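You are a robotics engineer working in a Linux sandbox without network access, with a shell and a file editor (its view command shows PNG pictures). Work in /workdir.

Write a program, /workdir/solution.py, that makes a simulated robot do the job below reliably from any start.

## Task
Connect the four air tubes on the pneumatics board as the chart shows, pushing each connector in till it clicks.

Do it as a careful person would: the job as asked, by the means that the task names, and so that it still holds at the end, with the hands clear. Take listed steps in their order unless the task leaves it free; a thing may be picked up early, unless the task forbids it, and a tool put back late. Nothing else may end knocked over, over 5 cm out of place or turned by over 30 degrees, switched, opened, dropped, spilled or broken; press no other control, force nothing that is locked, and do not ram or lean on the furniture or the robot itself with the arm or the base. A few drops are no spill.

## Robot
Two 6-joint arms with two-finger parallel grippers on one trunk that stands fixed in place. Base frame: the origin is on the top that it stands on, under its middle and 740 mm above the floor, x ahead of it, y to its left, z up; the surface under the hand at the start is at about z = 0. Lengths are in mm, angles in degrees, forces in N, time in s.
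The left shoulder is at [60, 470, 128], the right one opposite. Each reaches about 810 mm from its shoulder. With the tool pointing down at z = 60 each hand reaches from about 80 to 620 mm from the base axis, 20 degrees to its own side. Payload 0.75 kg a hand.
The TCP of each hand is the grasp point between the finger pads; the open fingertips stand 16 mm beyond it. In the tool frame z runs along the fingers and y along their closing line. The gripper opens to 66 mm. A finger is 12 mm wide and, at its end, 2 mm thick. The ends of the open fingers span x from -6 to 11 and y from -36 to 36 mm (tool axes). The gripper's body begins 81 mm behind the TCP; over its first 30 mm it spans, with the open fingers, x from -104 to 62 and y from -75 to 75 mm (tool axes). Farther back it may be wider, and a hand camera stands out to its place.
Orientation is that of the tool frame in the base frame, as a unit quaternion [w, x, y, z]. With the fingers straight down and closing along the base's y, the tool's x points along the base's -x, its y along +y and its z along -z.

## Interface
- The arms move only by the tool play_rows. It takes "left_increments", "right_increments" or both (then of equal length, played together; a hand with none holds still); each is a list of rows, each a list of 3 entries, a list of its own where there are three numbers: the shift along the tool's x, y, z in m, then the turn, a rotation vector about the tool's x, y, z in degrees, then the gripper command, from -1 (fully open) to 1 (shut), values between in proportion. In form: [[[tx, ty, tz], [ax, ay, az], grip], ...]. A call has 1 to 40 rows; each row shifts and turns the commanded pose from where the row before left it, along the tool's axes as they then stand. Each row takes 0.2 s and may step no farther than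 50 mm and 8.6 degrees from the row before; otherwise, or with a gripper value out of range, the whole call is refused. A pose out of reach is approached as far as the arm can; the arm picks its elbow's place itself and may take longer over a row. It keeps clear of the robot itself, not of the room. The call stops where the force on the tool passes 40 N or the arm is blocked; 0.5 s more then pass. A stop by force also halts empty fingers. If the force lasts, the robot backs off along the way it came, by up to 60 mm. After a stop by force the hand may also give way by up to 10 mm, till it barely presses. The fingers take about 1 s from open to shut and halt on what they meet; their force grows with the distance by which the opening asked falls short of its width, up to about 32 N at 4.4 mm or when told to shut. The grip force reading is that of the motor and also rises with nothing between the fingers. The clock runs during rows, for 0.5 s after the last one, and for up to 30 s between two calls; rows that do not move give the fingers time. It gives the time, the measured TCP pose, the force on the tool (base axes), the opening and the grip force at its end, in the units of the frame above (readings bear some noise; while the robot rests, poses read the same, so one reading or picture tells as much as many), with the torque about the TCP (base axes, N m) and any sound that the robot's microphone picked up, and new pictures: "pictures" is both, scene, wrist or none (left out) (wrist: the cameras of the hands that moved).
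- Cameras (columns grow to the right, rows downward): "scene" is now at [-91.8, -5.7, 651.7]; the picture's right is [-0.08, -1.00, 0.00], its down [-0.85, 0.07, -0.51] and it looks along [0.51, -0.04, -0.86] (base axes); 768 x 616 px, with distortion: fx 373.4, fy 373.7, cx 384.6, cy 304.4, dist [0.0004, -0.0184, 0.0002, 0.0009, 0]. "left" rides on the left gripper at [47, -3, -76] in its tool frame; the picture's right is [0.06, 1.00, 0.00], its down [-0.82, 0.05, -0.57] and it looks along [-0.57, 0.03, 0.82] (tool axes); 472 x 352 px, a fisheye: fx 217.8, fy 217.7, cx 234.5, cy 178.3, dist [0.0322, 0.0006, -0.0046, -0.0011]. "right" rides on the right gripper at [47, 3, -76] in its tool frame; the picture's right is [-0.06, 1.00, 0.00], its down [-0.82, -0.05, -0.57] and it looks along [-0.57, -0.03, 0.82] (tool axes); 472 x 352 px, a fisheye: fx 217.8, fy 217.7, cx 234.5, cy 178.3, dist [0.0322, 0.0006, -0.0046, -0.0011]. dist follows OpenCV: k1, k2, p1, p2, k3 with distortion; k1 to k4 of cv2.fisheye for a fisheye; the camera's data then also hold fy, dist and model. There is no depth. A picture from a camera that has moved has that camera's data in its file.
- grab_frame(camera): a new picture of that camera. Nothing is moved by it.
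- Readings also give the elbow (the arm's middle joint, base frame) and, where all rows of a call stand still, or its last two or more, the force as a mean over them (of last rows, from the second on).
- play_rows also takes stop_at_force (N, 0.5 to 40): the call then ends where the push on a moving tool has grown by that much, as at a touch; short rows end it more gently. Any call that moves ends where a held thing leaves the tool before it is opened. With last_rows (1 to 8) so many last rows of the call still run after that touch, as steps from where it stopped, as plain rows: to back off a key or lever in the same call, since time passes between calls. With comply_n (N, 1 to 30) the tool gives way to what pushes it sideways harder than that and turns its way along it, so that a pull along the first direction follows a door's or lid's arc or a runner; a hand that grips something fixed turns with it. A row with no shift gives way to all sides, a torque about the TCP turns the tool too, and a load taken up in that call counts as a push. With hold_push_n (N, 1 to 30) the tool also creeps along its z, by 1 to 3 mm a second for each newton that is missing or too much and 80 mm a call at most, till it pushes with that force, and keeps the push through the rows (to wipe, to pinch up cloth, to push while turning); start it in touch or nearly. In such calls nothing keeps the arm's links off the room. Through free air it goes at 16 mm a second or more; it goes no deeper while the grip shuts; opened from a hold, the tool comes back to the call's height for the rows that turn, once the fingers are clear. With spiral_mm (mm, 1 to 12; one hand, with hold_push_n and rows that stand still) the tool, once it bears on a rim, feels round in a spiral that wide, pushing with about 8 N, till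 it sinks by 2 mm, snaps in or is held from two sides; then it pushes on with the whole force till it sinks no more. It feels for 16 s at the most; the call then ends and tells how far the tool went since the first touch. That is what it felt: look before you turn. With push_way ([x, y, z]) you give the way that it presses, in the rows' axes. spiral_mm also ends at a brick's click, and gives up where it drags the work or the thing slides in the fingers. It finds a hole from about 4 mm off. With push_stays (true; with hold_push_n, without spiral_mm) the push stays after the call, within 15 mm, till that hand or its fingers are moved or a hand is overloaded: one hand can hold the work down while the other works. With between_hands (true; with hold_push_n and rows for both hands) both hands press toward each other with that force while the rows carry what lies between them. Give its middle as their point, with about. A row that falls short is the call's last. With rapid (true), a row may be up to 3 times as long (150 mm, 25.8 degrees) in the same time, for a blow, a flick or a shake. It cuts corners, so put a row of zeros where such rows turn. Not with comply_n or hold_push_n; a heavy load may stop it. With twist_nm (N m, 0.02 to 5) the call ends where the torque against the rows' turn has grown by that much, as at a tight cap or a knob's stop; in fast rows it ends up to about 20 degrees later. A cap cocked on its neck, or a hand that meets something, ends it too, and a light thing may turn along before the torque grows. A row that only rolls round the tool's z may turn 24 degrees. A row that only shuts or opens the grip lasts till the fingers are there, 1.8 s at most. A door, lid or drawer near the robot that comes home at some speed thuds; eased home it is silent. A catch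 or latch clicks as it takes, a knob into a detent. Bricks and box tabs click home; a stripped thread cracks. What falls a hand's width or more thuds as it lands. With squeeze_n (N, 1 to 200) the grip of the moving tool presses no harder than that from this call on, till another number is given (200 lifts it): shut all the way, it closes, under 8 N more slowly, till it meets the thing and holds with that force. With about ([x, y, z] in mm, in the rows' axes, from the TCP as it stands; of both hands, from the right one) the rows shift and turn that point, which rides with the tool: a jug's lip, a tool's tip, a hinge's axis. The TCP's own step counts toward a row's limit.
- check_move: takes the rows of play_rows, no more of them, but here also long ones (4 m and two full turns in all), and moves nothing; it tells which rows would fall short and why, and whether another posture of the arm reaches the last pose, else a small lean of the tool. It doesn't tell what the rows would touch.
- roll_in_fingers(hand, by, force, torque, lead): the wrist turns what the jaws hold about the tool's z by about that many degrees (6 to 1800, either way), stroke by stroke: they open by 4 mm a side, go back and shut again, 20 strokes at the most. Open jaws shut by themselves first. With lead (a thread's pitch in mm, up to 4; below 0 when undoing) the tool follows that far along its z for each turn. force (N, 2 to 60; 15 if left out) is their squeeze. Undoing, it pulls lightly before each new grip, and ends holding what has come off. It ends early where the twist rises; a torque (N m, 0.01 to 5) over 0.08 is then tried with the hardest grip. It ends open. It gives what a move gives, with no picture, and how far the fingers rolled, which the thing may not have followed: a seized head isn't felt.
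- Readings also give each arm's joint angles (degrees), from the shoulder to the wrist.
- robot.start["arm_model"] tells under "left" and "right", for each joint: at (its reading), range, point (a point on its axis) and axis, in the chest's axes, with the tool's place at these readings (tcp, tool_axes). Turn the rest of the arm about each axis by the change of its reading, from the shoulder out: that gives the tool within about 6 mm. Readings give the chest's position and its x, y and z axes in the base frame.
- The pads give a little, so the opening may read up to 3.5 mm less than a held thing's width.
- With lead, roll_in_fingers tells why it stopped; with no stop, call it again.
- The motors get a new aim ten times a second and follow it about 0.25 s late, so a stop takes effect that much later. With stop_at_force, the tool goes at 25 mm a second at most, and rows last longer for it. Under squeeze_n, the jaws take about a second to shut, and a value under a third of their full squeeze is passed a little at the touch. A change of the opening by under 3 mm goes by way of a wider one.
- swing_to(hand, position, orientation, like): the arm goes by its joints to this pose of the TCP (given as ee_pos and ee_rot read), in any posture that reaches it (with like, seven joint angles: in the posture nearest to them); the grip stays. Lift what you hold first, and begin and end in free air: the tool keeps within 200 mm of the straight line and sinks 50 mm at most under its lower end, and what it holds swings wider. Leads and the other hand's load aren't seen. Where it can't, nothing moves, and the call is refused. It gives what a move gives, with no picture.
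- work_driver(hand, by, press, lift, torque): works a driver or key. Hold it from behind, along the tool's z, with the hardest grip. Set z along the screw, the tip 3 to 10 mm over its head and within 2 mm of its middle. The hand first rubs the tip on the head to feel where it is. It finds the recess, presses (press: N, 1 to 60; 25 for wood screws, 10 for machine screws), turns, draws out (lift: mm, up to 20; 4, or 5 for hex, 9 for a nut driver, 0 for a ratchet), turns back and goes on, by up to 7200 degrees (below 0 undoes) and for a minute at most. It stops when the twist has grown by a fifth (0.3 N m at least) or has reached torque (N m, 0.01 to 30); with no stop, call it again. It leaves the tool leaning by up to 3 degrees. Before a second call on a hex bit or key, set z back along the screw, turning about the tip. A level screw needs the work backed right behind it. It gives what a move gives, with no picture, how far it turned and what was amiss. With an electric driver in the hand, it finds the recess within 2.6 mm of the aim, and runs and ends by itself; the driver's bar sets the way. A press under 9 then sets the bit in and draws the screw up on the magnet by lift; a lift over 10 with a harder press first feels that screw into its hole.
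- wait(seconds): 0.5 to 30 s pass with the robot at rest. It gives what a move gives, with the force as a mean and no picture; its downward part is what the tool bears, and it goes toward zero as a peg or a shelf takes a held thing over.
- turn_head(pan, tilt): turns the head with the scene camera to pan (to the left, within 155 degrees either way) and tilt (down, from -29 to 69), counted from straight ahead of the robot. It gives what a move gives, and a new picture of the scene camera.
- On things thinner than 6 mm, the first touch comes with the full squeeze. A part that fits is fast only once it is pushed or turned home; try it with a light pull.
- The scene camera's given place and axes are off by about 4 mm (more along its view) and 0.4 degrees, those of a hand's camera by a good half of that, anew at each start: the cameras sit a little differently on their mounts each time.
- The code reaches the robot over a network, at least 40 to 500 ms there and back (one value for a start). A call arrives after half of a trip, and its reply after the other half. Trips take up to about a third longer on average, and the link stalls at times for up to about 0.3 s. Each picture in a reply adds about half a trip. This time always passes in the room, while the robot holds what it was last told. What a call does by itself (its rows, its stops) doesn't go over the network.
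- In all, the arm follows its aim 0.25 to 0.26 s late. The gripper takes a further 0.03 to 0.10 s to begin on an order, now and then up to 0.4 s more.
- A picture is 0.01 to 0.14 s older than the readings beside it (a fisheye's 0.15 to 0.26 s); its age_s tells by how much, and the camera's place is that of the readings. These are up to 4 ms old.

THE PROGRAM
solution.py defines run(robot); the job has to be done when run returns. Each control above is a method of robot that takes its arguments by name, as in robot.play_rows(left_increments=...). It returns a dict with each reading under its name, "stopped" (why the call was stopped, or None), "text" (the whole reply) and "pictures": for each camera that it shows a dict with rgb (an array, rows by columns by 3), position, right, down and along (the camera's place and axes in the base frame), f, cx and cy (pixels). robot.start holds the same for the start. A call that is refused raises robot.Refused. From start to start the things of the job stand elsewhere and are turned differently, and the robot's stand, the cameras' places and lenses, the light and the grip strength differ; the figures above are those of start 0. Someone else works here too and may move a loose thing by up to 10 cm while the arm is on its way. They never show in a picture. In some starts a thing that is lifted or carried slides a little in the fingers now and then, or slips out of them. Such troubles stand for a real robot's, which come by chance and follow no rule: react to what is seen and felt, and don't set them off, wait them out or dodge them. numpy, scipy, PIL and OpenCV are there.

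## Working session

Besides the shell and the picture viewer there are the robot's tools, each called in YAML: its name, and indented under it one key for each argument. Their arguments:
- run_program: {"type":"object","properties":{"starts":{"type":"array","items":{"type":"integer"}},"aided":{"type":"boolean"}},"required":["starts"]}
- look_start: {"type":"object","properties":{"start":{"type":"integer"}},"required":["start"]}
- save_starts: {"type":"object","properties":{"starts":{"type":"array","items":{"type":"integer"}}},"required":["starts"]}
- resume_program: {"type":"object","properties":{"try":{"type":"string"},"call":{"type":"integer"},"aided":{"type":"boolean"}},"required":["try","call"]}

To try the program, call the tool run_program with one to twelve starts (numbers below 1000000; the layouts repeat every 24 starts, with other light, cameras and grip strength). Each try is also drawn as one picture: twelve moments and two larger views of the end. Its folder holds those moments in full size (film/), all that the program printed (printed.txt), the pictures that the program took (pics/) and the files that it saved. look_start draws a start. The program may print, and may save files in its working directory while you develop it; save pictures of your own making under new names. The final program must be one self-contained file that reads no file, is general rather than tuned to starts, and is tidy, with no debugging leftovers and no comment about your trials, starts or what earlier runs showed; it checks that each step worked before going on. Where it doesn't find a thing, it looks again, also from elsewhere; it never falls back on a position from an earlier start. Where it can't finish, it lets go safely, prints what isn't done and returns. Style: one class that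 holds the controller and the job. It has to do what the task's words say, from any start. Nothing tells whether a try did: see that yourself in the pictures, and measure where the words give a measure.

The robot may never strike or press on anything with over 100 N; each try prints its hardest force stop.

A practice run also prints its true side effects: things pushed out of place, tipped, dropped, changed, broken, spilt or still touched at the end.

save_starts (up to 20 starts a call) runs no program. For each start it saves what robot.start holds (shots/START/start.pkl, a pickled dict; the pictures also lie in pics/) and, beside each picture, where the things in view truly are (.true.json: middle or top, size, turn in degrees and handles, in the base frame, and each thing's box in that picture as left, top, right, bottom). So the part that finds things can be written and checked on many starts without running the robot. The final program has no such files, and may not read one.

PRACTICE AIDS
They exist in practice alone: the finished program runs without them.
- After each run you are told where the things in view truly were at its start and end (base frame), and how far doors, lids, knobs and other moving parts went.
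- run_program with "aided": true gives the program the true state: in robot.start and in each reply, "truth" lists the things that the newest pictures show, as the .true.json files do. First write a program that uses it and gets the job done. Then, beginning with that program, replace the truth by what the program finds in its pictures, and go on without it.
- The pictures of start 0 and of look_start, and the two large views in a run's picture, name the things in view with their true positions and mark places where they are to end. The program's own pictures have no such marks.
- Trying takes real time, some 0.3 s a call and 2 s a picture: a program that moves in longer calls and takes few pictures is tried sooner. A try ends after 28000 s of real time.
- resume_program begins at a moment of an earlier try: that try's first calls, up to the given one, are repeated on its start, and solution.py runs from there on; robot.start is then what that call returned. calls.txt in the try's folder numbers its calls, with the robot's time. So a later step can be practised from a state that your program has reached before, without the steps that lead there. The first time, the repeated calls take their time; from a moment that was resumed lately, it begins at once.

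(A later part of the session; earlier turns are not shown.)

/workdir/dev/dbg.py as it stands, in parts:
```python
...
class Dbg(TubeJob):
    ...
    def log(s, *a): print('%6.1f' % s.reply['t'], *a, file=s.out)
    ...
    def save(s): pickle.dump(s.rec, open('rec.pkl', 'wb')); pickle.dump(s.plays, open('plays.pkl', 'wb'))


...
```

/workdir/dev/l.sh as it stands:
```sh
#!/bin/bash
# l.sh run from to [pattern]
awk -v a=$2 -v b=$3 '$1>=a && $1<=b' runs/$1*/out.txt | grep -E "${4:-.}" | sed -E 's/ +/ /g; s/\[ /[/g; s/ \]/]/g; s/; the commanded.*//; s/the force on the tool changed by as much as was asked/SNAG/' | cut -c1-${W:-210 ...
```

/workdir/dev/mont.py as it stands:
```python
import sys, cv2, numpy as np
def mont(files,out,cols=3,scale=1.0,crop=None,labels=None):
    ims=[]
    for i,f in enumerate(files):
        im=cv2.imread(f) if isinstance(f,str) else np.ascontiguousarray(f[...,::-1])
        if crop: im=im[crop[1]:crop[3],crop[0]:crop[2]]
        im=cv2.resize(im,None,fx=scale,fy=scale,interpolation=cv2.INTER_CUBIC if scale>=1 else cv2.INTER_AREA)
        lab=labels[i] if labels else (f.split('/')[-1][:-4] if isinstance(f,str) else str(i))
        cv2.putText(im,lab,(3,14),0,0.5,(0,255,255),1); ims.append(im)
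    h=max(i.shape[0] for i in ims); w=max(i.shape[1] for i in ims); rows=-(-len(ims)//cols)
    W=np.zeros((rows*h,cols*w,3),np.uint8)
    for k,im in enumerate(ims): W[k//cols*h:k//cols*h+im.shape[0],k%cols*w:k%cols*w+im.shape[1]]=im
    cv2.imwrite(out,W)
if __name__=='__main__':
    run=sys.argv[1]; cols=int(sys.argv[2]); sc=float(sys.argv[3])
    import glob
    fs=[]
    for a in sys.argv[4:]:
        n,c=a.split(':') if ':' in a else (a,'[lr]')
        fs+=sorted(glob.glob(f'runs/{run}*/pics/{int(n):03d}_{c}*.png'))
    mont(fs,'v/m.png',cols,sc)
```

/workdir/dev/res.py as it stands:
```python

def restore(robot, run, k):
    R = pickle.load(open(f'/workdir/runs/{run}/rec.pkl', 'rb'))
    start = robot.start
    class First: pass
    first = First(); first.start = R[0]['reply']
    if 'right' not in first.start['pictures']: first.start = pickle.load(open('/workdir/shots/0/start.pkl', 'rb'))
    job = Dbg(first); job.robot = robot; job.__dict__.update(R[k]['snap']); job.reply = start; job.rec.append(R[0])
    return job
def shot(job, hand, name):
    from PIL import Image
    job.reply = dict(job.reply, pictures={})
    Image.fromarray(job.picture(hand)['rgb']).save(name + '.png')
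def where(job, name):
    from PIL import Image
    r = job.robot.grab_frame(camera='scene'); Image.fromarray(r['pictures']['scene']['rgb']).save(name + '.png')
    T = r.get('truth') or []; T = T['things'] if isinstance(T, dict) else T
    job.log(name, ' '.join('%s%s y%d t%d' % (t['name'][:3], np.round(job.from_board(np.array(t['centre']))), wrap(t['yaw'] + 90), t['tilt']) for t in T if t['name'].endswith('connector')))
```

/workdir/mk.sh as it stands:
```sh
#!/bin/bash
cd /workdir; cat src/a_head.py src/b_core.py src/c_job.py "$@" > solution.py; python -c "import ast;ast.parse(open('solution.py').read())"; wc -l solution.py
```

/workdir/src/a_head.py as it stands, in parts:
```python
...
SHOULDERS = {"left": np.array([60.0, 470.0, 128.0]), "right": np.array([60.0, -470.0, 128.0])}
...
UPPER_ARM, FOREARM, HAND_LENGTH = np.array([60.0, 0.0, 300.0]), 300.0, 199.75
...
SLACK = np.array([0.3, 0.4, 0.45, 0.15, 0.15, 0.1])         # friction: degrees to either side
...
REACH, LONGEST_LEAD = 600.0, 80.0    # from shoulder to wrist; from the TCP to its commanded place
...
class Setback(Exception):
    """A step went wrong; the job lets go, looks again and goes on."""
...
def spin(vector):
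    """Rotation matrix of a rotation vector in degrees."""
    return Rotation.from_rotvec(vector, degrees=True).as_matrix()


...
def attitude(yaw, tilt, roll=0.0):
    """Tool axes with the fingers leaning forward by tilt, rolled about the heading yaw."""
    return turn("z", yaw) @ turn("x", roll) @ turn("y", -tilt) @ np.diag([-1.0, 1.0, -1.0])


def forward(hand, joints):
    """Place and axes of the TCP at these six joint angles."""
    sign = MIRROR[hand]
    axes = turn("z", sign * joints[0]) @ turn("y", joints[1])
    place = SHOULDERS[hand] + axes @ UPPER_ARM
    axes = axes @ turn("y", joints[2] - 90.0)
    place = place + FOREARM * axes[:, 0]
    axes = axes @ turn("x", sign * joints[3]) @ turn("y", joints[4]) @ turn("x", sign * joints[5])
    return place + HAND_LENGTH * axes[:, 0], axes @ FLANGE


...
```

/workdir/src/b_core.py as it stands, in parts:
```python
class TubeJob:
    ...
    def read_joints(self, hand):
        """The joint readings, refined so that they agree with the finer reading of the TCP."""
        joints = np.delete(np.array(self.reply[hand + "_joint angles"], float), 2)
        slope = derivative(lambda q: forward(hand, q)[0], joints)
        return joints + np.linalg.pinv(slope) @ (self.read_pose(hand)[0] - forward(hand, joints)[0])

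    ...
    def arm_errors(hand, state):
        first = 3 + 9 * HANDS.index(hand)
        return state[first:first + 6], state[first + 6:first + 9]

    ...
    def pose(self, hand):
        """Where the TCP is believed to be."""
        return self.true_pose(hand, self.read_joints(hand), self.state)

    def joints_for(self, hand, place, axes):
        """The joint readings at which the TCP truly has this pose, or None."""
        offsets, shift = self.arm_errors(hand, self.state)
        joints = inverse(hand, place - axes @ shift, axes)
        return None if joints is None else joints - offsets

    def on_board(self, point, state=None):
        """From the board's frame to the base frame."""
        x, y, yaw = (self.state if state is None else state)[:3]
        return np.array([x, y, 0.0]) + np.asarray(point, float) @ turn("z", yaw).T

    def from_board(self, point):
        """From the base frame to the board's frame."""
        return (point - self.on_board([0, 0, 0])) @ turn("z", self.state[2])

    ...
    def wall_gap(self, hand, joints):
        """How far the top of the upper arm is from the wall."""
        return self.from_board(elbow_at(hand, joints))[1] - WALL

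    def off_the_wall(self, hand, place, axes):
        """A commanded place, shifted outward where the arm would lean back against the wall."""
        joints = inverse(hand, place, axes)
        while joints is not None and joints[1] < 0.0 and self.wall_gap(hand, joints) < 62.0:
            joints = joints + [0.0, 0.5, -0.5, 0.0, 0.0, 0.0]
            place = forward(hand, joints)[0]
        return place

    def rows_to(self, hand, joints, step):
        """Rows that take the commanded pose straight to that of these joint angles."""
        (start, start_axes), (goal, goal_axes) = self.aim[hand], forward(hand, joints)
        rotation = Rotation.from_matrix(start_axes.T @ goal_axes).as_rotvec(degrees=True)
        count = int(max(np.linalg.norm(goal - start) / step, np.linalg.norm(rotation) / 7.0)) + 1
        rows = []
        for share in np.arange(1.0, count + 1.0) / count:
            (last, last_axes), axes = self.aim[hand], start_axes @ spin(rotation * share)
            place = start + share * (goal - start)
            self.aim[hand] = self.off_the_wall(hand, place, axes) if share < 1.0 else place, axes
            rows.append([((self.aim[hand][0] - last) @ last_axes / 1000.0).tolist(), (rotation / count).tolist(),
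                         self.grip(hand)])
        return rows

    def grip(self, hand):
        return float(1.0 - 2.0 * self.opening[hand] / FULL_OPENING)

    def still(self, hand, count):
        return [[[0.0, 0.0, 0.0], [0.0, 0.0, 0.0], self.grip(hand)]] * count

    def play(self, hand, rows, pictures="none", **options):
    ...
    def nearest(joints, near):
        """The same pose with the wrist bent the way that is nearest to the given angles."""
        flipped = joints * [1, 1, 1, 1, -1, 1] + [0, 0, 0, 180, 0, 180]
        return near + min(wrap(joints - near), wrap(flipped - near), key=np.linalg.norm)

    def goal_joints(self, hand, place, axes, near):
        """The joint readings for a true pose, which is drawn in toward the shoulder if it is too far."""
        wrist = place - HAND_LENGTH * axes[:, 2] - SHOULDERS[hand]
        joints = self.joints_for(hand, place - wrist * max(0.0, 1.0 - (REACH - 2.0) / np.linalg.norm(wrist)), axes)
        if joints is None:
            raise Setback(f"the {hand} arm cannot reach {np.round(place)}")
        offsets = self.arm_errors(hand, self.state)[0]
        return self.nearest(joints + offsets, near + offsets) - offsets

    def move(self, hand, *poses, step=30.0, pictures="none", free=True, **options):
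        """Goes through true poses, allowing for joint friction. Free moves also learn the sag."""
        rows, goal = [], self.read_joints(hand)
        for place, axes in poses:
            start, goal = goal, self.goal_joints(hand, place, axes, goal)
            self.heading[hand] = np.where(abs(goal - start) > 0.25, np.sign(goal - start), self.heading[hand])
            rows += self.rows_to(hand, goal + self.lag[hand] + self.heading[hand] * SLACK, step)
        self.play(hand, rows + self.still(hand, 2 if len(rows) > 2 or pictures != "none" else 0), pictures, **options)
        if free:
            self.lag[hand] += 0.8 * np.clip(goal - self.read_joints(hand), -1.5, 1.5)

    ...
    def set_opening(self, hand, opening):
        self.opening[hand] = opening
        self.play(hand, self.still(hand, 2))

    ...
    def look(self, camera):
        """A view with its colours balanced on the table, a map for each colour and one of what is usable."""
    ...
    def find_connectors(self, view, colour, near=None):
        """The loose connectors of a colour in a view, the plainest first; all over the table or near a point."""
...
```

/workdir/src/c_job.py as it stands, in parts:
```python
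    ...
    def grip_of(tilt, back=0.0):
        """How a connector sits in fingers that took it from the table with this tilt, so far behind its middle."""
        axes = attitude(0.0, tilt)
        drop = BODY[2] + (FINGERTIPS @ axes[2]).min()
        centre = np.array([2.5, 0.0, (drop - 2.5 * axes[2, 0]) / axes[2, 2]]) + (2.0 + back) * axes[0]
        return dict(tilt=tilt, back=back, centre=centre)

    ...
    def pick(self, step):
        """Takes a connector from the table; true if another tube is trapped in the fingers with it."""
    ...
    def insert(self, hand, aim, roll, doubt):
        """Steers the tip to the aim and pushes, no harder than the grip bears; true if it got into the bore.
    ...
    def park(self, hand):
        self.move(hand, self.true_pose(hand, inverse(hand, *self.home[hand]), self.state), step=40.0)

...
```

```bash
cd /workdir && grep " a[0-9] " runs/021_start28/out.txt | sed -E 's/ +/ /g; s/\[ /[/g; s/\. / /g' | cut -c1-330; cat > dev/sv.py <<'E'
import sys,glob; sys.path.insert(0,'dev')
from mont import mont
import numpy as np, cv2, os
from PIL import Image
d=glob.glob(f'runs/{sys.argv[1]}*')[0]; F=sorted(glob.glob(d+'/'+sys.argv[2]+'*.png')); x0,y0,x1,y1=map(int,sys.argv[4:8])
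mont([cv2.resize(np.array(Image.open(f))[y0:y1,x0:x1],(472,int(472*(y1-y0)/(x1-x0))),interpolation=cv2.INTER_CUBIC) for f in F],'v/m.png',int(sys.argv[3]),1.0,None,[os.path.basename(f) for f in F])
E
python dev/sv.py 021 a 3 200 60 680 480
```

```text
 48.8 a1 strain 0.3 [-77.5 -123.4 150 ] [74.4 24.4 76.1 -32.1 73.3 81.7] [-0.3 -0.4 -5.8]
 48.8 a1 yel[-132 -177 7.] y11 t90 yel[-122 -230 7.] y11 t90 blu[-94 -12 7.] y-7 t90 blu[-98 -69 7.] y-5 t87 bla[-95 -304 7.] y23 t90 bla[-74 -353 7.] y23 t90 red[-35 -64 6.] y-8 t90 red[-66 -124 138.] y0 t90
 51.7 a2 strain 0.6 [-95.9 -120.9 228.9] [76.7 22.6 63.8 -31.2 86.4 76.2] [-0.8 -0.6 -5.4]
 51.7 a2 yel[-132 -177 7.] y11 t90 yel[-122 -230 7.] y11 t90 blu[-94 -12 7.] y-7 t90 blu[-98 -91 11.] y-19 t76 bla[-95 -304 7.] y23 t90 bla[-74 -353 7.] y23 t90 red[-37 -56 6.] y6 t90 red[-85 -122 217.] y1 t90
 54.6 a3 strain 0.6 [-112.6 -174.1 298.8] [76.9 12 65.9 -30.7 94 72 ] [2 6 0.]
 54.6 a3 yel[-132 -177 7.] y11 t90 yel[-122 -230 7.] y11 t90 blu[-94 -12 7.] y-5 t90 blu[-112 -119 17.] y-24 t83 bla[-95 -304 7.] y23 t90 bla[-74 -353 7.] y23 t90 red[-117 -91 7.] y-157 t75 red[-101 -175 287.] y1 t89
 57.6 a4 strain 0.6 [-110.9 -222.3 354.5] [75.1 5 64.6 -31.3 99.9 67.5] [-0.9 -0.4 -6 ]
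 57.6 a4 yel[-132 -177 7.] y11 t90 yel[-122 -230 7.] y11 t90 blu[-93 -10 6.] y-1 t90 blu[-132 -161 43.] y-38 t90 bla[-95 -304 7.] y23 t90 bla[-74 -353 7.] y23 t90 red[-149 -144 19.] y171 t18 red[-99 -223 342.] y0 t90
 60.9 a5 strain inf [-111.8 -330.9 352.5] [68.9 -15.8 88.1 -29.8 94.1 63.2] [1.8 7.9 6.6]
 60.9 a5 yel[-132 -177 7.] y13 t90 yel[-122 -230 7.] y11 t90 blu[-93 -13 7.] y14 t90 blu[-137 -205 7.] y-49 t83 bla[-95 -304 7.] y23 t90 bla[-74 -353 7.] y23 t90 red[-180 -330 19.] y175 t1 red[-99 -331 340.] y1 t90
```

View /workdir/v/m.png

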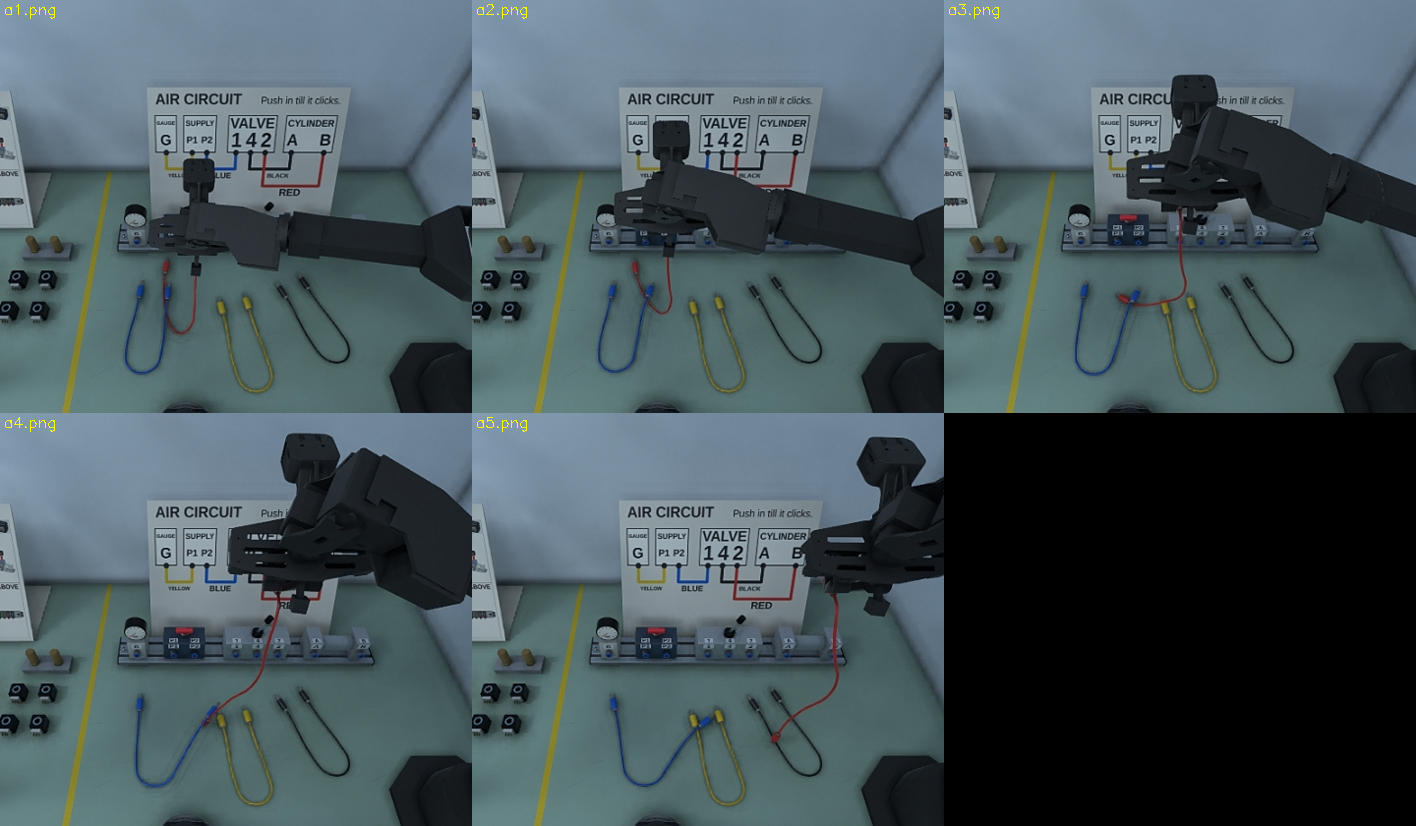

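```bash
cd /workdir && python - <<'E'
p='src/b_core.py'; s=open(p).read()
old=s[s.index('    def off_the_wall('):s.index('    def grip(self')]
s=s.replace(old,'''    def rows_to(self, hand, joints, step):
        """Rows that take the commanded pose straight to that of these joint angles."""
        (place, axes), (goal, goal_axes) = self.aim[hand], forward(hand, joints)
        rotation = Rotation.from_matrix(axes.T @ goal_axes).as_rotvec(degrees=True)
        count = int(max(np.linalg.norm(goal - place) / step, np.linalg.norm(rotation) / 7.0)) + 1
        self.aim[hand] = goal, goal_axes
        return [[((axes @ spin(rotation * k / count)).T @ (goal - place) / count / 1000.0).tolist(),
                 (rotation / count).tolist(), self.grip(hand)] for k in range(count)]

''')
old=s[s.index('    def goal_joints('):s.index('        self.play(hand, rows + self.still(hand, 2 if')]
s=s.replace(old,'''    def goal_joints(self, hand, place, axes, near):
        """The joint readings for a true pose; it gives way where it is too far or the arm would lean on the wall."""
        wrist = place - HAND_LENGTH * axes[:, 2] - SHOULDERS[hand]
        joints = self.joints_for(hand, place - wrist * max(0.0, 1.0 - (REACH - 2.0) / np.linalg.norm(wrist)), axes)
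        if joints is None:
            raise Setback(f"the {hand} arm cannot reach {np.round(place)}")
        while joints[1] < 0.0 and self.wall_gap(hand, joints) < 62.0:
            joints = joints + [0.0, 0.25, -0.25, 0.0, 0.0, 0.0]
        offsets = self.arm_errors(hand, self.state)[0]
        return self.nearest(joints + offsets, near + offsets) - offsets

    def move(self, hand, *poses, step=30.0, pictures="none", free=True, **options):
        """Goes through true poses, allowing for joint friction. Free moves also learn the sag."""
        rows, goal = [], self.read_joints(hand)
        for place, axes in stations([self.pose(hand), *poses], 80.0):
            start, goal = goal, self.goal_joints(hand, place, axes, goal)
            self.heading[hand] = np.where(abs(goal - start) > 0.25, np.sign(goal - start), self.heading[hand])
            rows += self.rows_to(hand, goal + self.lag[hand] + self.heading[hand] * SLACK, step)
''')
open(p,'w').write(s)
p='src/a_head.py'; s=open(p).read()
s=s.replace('''def forward(hand''','''def stations(poses, spacing):
    """The poses after the first, with more on the straight way between those that lie far apart."""
    for (start, start_axes), (goal, goal_axes) in zip(poses, poses[1:]):
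        rotation = Rotation.from_matrix(start_axes.T @ goal_axes).as_rotvec(degrees=True)
        for share in np.linspace(0.0, 1.0, int(np.linalg.norm(goal - start) / spacing) + 2)[1:]:
            yield start + share * (goal - start), start_axes @ spin(share * rotation)


def forward(hand''')
open(p,'w').write(s)
E
cat > dev/x1.py <<'E'
def run(robot):
    job = restore(robot, '020_start28', 7); hand = 'right'
    view = job.look('scene'); c = min(job.find_connectors(view, 'black')[:2], key=lambda c: c['centre'][1])
    job.pick(dict(c, hand=hand, grip=job.grip_of(30.0), port='B'))
    P = lambda x, y, z, yaw=0.0: (job.on_board([x, y, z]), attitude(yaw, 30.0))
    n = 0
    for V, mid, port in [((-80, -290), None, -485), ((-80, -270), (-80, -480, 200), -485), ((-120, -290), (-120, -485, 200), -485), ((-30, -260), (-60, -485, 200), -485),
                         ((-60, -460), None, -260), ((-60, -470), (-80, -260, 200), -260), ((-130, -240), (-130, -385, 220), -385), ((-130, -300), (-200, -350, 200), -385)]:
        x, y, _ = job.from_board(job.pose(hand)[0]); n += 1
        job.move(hand, P(x, y, 200), P(*V, 375), step=20.0)
        job.move(hand, *([P(*mid)] if mid else []), P(-60, port, 90), P(-55, port, 55), step=15.0)
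        job.move(hand, P(-35, port, 55), step=10.0)
        job.log('V', V, mid, port); where(job, 'b%d' % n)
    job.save()
E
./mk.sh dev/dbg.py dev/res.py dev/x1.py
```

```text
1458 solution.py
```

resume_program:
  try: "020_start28"
  call: 8
  aided: true

```text
start 28: the program ran to its end; ended at 164 s after 46 calls; force stops 0; side effects: pn black tube b is still touched; picture: runs/022_start28/film.png
truly, at the start (base frame, mm): yellow air tube middle [144.0, -118.0, 3.0]; yellow connector middle [240.0, -72.0, 7.0], turned -79.0 degrees; yellow connector middle [250.0, -125.0, 7.0], turned -79.0 degrees; blue air tube middle [173.0, 78.0, 4.0]; blue connector middle [277.0, 93.0, 7.0], turned -97.0 degrees; blue connector middle [274.0, 38.0, 6.0], turned -100.0 degrees; black air tube middle [193.0, -263.0, 3.0]; black connector middle [277.0, -199.0, 7.0], turned -67.0 degrees; black connector middle [298.0, -248.0, 7.0], turned -67.0 degrees; red air tube middle [232.0, 26.0, 3.0]; red connector middle [337.0, 32.0, 7.0], turned -103.0 degrees; red connector middle [330.0, -22.0, 7.0], turned -101.0 degrees; valve terminal leaflet middle [536.0, 570.0, 133.0], turned -90.0 degrees; exhaust silencer middle [370.0, 334.0, 32.0], turned -90.0 degrees; solenoid coil middle [291.0, 352.0, 14.0], turned -90.0 degrees; exhaust silencer middle [370.0, 282.0, 32.0], turned -90.0 degrees
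truly, at the end (base frame, mm): yellow air tube middle [143.0, -115.0, 3.0]; yellow connector middle [240.0, -72.0, 7.0], turned -79.0 degrees; yellow connector middle [247.0, -112.0, 7.0], turned -76.0 degrees; blue air tube middle [173.0, 78.0, 4.0]; blue connector middle [277.0, 93.0, 7.0], turned -97.0 degrees; blue connector middle [274.0, 38.0, 6.0], turned -100.0 degrees; black air tube middle [214.0, -279.0, 16.0]; black connector middle [200.0, -151.0, 6.0], turned -14.0 degrees; black connector middle [349.0, -282.0, 43.0], turned -92.0 degrees; red air tube middle [232.0, 26.0, 3.0]; red connector middle [337.0, 32.0, 7.0], turned -103.0 degrees; red connector middle [330.0, -22.0, 7.0], turned -101.0 degrees; circuit chart middle [549.0, -130.0, 133.0], turned -90.0 degrees; valve terminal leaflet middle [536.0, 570.0, 133.0], turned -90.0 degrees; exhaust silencer middle [370.0, 334.0, 32.0], turned -90.0 degrees; exhaust silencer middle [370.0, 282.0, 32.0], turned -90.0 degrees
```

```bash
cd /workdir && grep -E " (b[0-9]|V) " runs/022_start28/out.txt | sed -E 's/ +/ /g; s/\[ /[/g; s/\. / /g; s/(yel|blu|red)\[[^]]*\] y-?[0-9]+ t[0-9]+//g' | cut -c1-200; python dev/sv.py 022 b 3 200 60 680 480
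```

```text
 58.2 V (-80, -290) None -485
 58.2 b1     bla[-134 -303 6.] y72 t90 bla[-23 -485 44.] y-1 t91  
 74.2 V (-80, -270) (-80, -480, 200) -485
 74.2 b2     bla[-135 -301 6.] y77 t90 bla[-23 -486 43.] y-1 t92  
 90.2 V (-120, -290) (-120, -485, 200) -485
 90.2 b3     bla[-173 -311 6.] y-73 t90 bla[-21 -485 44.] y-1 t92  
 106.3 V (-30, -260) (-60, -485, 200) -485
 106.3 b4     bla[-115 -297 6.] y-92 t90 bla[-22 -485 44.] y-1 t92  
 119.9 V (-60, -460) None -260
 119.9 b5     bla[-114 -435 6.] y-84 t90 bla[-23 -260 43.] y-2 t95  
 135.2 V (-60, -470) (-80, -260, 200) -260
 135.2 b6     bla[-113 -411 6.] y-79 t90 bla[-24 -261 43.] y-3 t98  
 149.4 V (-130, -240) (-130, -385, 220) -385
 149.4 b7     bla[-168 -253 6.] y91 t90 bla[-22 -386 43.] y-4 t98  
 163.6 V (-130, -300) (-200, -350, 200) -385
 163.6 b8     bla[-172 -256 6.] y76 t90 bla[-23 -387 43.] y-2 t94  
```

View /workdir/v/m.png

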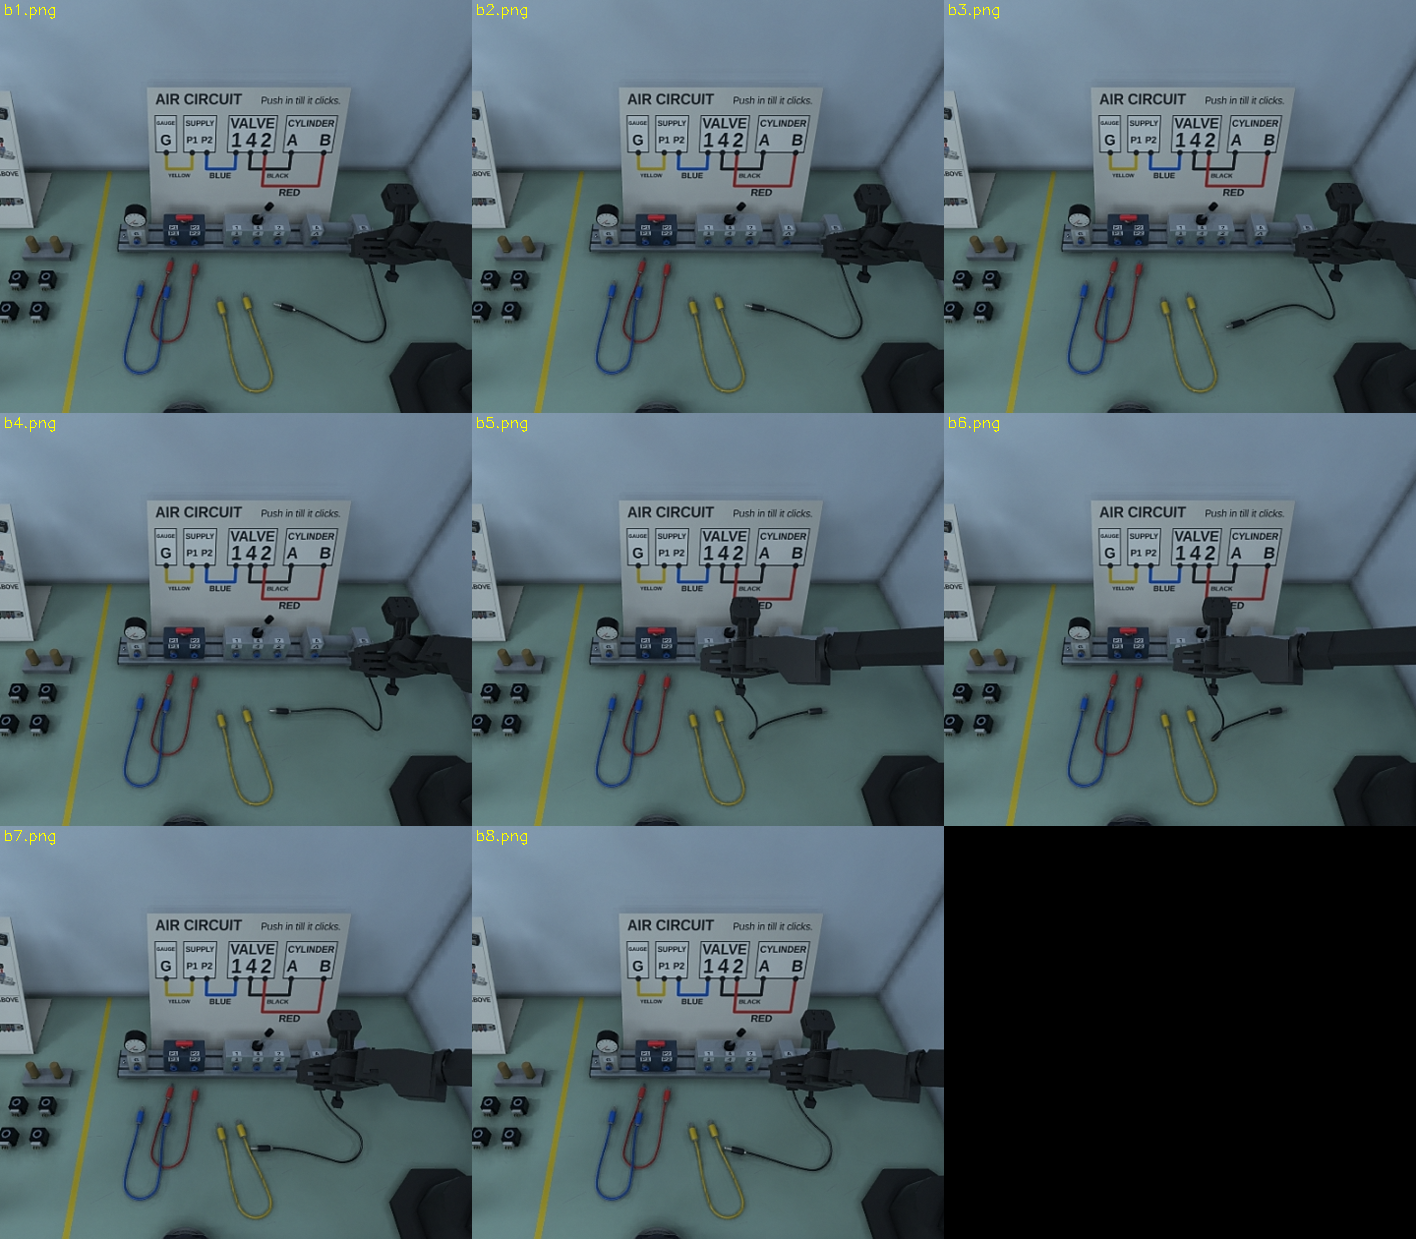

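```bash
cd /workdir && cat > dev/x1.py <<'E'
def run(robot):
    job = restore(robot, '020_start28', 7); hand = 'right'
    view = job.look('scene'); c = min(job.find_connectors(view, 'black')[:2], key=lambda c: c['centre'][1])
    job.pick(dict(c, hand=hand, grip=job.grip_of(30.0), port='B'))
    P = lambda x, y, z, yaw=0.0: (job.on_board([x, y, z]), attitude(yaw, 30.0))
    x, y, _ = job.from_board(job.pose(hand)[0])
    job.move(hand, P(x, y, 200), P(-60, -350, 375), step=20.0)
    job.set_opening(hand, 30.0); print(job.reply.get('heard')); job.park(hand); print(job.reply.get('heard')); where(job, 'b')
    job.save()
E
./mk.sh dev/dbg.py dev/res.py dev/x1.py
```

```text
1453 solution.py
```

resume_program:
  try: "020_start28"
  call: 8
  aided: true

```text
start 28: the program ran to its end; ended at 54 s after 18 calls; force stops 0; side effects: none; picture: runs/023_start28/film.png
truly, at the start (base frame, mm): yellow air tube middle [144.0, -118.0, 3.0]; yellow connector middle [240.0, -72.0, 7.0], turned -79.0 degrees; yellow connector middle [250.0, -125.0, 7.0], turned -79.0 degrees; blue air tube middle [173.0, 78.0, 4.0]; blue connector middle [277.0, 93.0, 7.0], turned -97.0 degrees; blue connector middle [274.0, 38.0, 6.0], turned -100.0 degrees; black air tube middle [193.0, -263.0, 3.0]; black connector middle [277.0, -199.0, 7.0], turned -67.0 degrees; black connector middle [298.0, -248.0, 7.0], turned -67.0 degrees; red air tube middle [232.0, 26.0, 3.0]; red connector middle [337.0, 32.0, 7.0], turned -103.0 degrees; red connector middle [330.0, -22.0, 7.0], turned -101.0 degrees; valve terminal leaflet middle [536.0, 570.0, 133.0], turned -90.0 degrees; exhaust silencer middle [370.0, 334.0, 32.0], turned -90.0 degrees; solenoid coil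 middle [291.0, 352.0, 14.0], turned -90.0 degrees; exhaust silencer middle [370.0, 282.0, 32.0], turned -90.0 degrees
truly, at the end (base frame, mm): yellow air tube middle [144.0, -118.0, 3.0]; yellow connector middle [240.0, -72.0, 7.0], turned -79.0 degrees; yellow connector middle [250.0, -125.0, 7.0], turned -79.0 degrees; blue air tube middle [173.0, 78.0, 4.0]; blue connector middle [277.0, 93.0, 7.0], turned -97.0 degrees; blue connector middle [274.0, 38.0, 6.0], turned -100.0 degrees; black air tube middle [215.0, -325.0, 3.0]; black connector middle [254.0, -223.0, 7.0], turned -33.0 degrees; black connector middle [267.0, -246.0, 7.0], turned -12.0 degrees; red air tube middle [232.0, 26.0, 3.0]; red connector middle [337.0, 32.0, 7.0], turned -103.0 degrees; red connector middle [330.0, -22.0, 7.0], turned -101.0 degrees; valve terminal leaflet middle [536.0, 570.0, 133.0], turned -90.0 degrees; exhaust silencer middle [370.0, 334.0, 32.0], turned -90.0 degrees; exhaust silencer middle [370.0, 282.0, 32.0], turned -90.0 degrees; solenoid coil middle [291.0, 352.0, 14.0], turned -90.0 degrees
thud
None
```

```bash
cd /workdir && W=330 dev/l.sh 020_start45 670 835 "insert|home|heard|NOTE|ring|held|pull"; echo; W=140 dev/l.sh 020_start37 140 380 "PLAN|spot|crowding"; for r in "28 205 231" "30 600 633" "32 505 529" "37 68 92"; do set -- $r; echo $1; W=170 dev/l.sh 020_start$1 $2 $3 "again|touch|room|NOTE"; done; W=170 dev/l.sh 020_start30 195 211;  W=170 dev/l.sh 020_start30 575 588
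```

```text
 712.7 #79 ring [-0. -0.5 1.2] tip-ring [-34.6 4.3 -3.7]
 712.7 #79 held [3.7 0. 16.7] -> [3.8 0. 16.8] tilt 29->28 sc 0.64 w 10.6 t90 TRUE[4. -0.6 -1.7] y-1 t86
 715.0 #80 ring [0. 0.5 0.] tip-ring [-14.4 2.5 1.3]
 730.0 insert roll 0.0 False False -5.5(3) -4.2(5) -3.5(5)[1.2,-0.6] -3.5(6) -3.4(7) -3.4(7) -3.4(7)[1.4,-1.0] -3.4(12) -3.3(13)
 730.0 #81 ring [0. 0.2 2.] tip-ring [0.3 0.8 -2.9]
 735.1 #82 ring [-0. -0.2 -0.8] tip-ring [-31.9 -0.1 -0.2]
 735.1 #82 held [3.8 0. 16.8] -> [3.8 0. 16.9] tilt 28->27 sc 0.69 w 10.6 t90 TRUE[4.5 -0.3 -1.3] y-1 t85
 737.2 #83 ring [0. 0. 0.8] tip-ring [-14.6 1.2 0.3]
 763.8 #84 held [3.8 0. 16.9] -> [3.3 -0.1 17.] tilt 27->27 sc 0.39 w 10.6 t89 TRUE[3.5 -0.5 -3.4] y-3 t81
 763.8 insert roll 0.0 True False -6.3(5) -4.4(5) -2.6(6)[1.0,-0.0] -1.2(3) 0.5(5) 1.5(5) 2.9(6)[0.0,0.3] 2.9(6) 3.9(9) 4.9(11) 7.4(12)[0.1,1.4] 7.5(13) 7.9(17) 8.3(19) 8.7(20)[-0.1,0.9] 9.1(23) 9.5(28) 10.1(4)
 790.4 heard snap
 794.3 home True 0.0(-5)[0.0,0.0] 1.7(3) 2.0(6) 2.6(9) 3.1(9)[-0.6,1.5] 4.2(12) 5.2(14) 6.1(16) 7.0(21)[-0.8,2.5] 8.0(23) 9.3(25) 9.7(27) 10.8(25)[-1.2,3.6] 11.5(28)
 794.3 NOTE the connector is in its port but did not click
 833.0 home False 0.0(5)[0.0,0.0] 0.9(5) 1.9(8) 2.5(11) 3.2(13)[-0.4,0.3] 3.7(16) 4.5(16) 5.0(21) 5.7(23)[-0.9,1.2] 6.2(28) 6.3(29) 6.8(32)
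 833.0 NOTE the connector is in its port but did not click

 141.9 #23 PLAN yellow [395.7 -161.] yaw -27 sc 0.95 clut 0.00 cost 9.3 G right 38.0 ASIDE yelblaredblu
 161.5 crowding 0.000
 161.5 spot [337.5 -20.3 6.5]
 183.5 #28 PLAN yellow [342.4 -24.9] yaw 33 sc 0.95 clut 0.00 cost 8.2 G right 30.0 ASIDE yelblaredblu
 204.2 crowding 0.000
 204.2 spot [337.5 -20.3 6.5]
 224.2 #33 PLAN yellow [343.3 -24.7] yaw 34 sc 0.95 clut 0.00 cost 8.2 G right 30.0 ASIDE yelblaredblu
 242.8 crowding 0.000
 242.8 spot [337.5 -20.3 6.5]
 262.9 #38 PLAN yellow [343.2 -26.2] yaw 32 sc 0.95 clut 0.00 cost 8.2 G right 30.0 ASIDE yelblaredblu
 282.8 crowding 0.000
 282.8 spot [337.5 -20.3 6.5]
 304.6 #43 PLAN yellow [342.4 -25.1] yaw 32 sc 0.95 clut 0.00 cost 8.2 G right 30.0 ASIDE yelblaredblu
 322.7 crowding 0.000
 322.7 spot [337.5 -20.3 6.5]
 343.2 #48 PLAN yellow [339.3 -22.2] yaw 33 sc 0.95 clut 0.00 cost 8.2 G right 30.0 ASIDE yelblaredblu
 361.9 crowding 0.000
 361.9 spot [317.6 -5.2 6.5]
28
 212.9 #30 again2 [314.4 42.4 3.1] [-0.9 -1.3 0.6] yaw 43->44 p0 sc 0.94 cov 0.00 TRUE[-1.2 -2.2 2.9] y44 t90
 220.8 touch [-0.5 1.3 0.] 6 F9
 220.8 #31 again1 [312.7 39.9 6.5] [2. 0.8 0.] yaw 44->43 p0 sc 0.83 cov 0.05 TRUE[0.4 0.3 -0.5] y44 t90
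 228.8 touch [-1.5 0.9 10.6] 5 F2
 228.8 #32 again1 [312.4 39.2 6.5] [-0.3 -0.7 0.] yaw 43->43 p0 sc 0.84 cov 0.03 TRUE[0.7 1. -0.5] y44 t90
 230.8 NOTE the right fingers do not hold the connector (opening 0.0)
30
 616.7 #81 again2 [234.2 98.9 6.2] [0.4 0.2 -1.3] yaw 80->79 p0 sc 0.92 cov 0.00 TRUE[-1.9 4.2 0.8] y79 t90
 623.8 touch [0.5 1.3 1.9] 6 F8
 623.8 #82 again1 [234. 95.9 8.4] [0.5 0.3 0.] yaw 79->78 p0 sc 0.84 cov 0.03 TRUE[-1.8 7.2 -1.4] y79 t90
 630.4 touch [0.1 -0.2 12.] 4 F0
 630.4 #83 again1 [234.1 96.2 8.4] [0.1 0.3 0.] yaw 78->79 p0 sc 0.86 cov 0.02 TRUE[-1.8 6.9 -1.4] y79 t90
 632.1 NOTE the right fingers do not hold the connector (opening 0.0)
32
 511.7 #66 again2 [375.1 -55.3 3.4] [-3.9 -2.2 3.9] yaw 8->7 p1 sc 0.90 cov 0.02 TRUE[-5.1 1.8 3.6] y8 t90
 518.3 touch [0.7 0.4 0.8] 5 F7
 518.3 #67 again1 [370.2 -56. 7.3] [3.1 0.2 0.] yaw 7->7 p1 sc 0.80 cov 0.05 TRUE[-0.2 2.5 -0.3] y8 t90
 526.7 touch [-1.2 -0.5 10.9] 5 F1
 526.7 #68 again1 [370.4 -56.1 7.3] [0.2 -0.1 0.] yaw 7->7 p1 sc 0.81 cov 0.02 TRUE[-0.4 2.6 -0.3] y8 t90
 528.5 NOTE the right fingers do not hold the connector (opening 0.0)
37
 76.5 #15 again2 [278.2 42.2 5.3] [-0.3 -0.8 0.8] yaw 32->31 p0 sc 0.91 cov 0.02 TRUE[-1.6 -0.3 1.7] y32 t90
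 83.5 touch [1.8 -1.1 1.5] 6 F6
 83.5 #16 again1 [275.5 40.5 8.] [1. 0.5 0.] yaw 31->31 p0 sc 0.77 cov 0.03 TRUE[1.1 1.4 -1.] y32 t90
 90.2 touch [-0.1 2.6 13.] 4 F0
 90.2 #17 again1 [275.7 40.5 8.] [0.2 -0.1 0.] yaw 31->30 p0 sc 0.82 cov 0.03 TRUE[0.9 1.5 -1.] y32 t90
 92.0 NOTE the right fingers do not hold the connector (opening 0.2)
 210.9 insert roll 0.0 False False -7.0(6) -5.3(6) -2.8(5) -2.0(5)[-0.2,-1.3] -0.7(4) 0.2(5) 1.5(6) 1.8(5)[-1.1,1.0] 1.8(8) 1.6(6) 1.6(6) 1.7(8)[-3.9,2.2] 1.7(10) 1.9(9)
 210.9 NOTE the port is not seen
 587.0 insert roll 10.0 False False -4.2(-0) -3.0(1) -2.6(5)[-2.4,-1.8] -1.4(6) 0.2(5) 0.2(6) 0.4(9)[0.3,-0.3] 0.5(8) 0.5(8) 0.7(8) 0.9(12)[2.6,-1.8] 1.0(16) 1.1(15)
 587.0 NOTE the port is not seen
```

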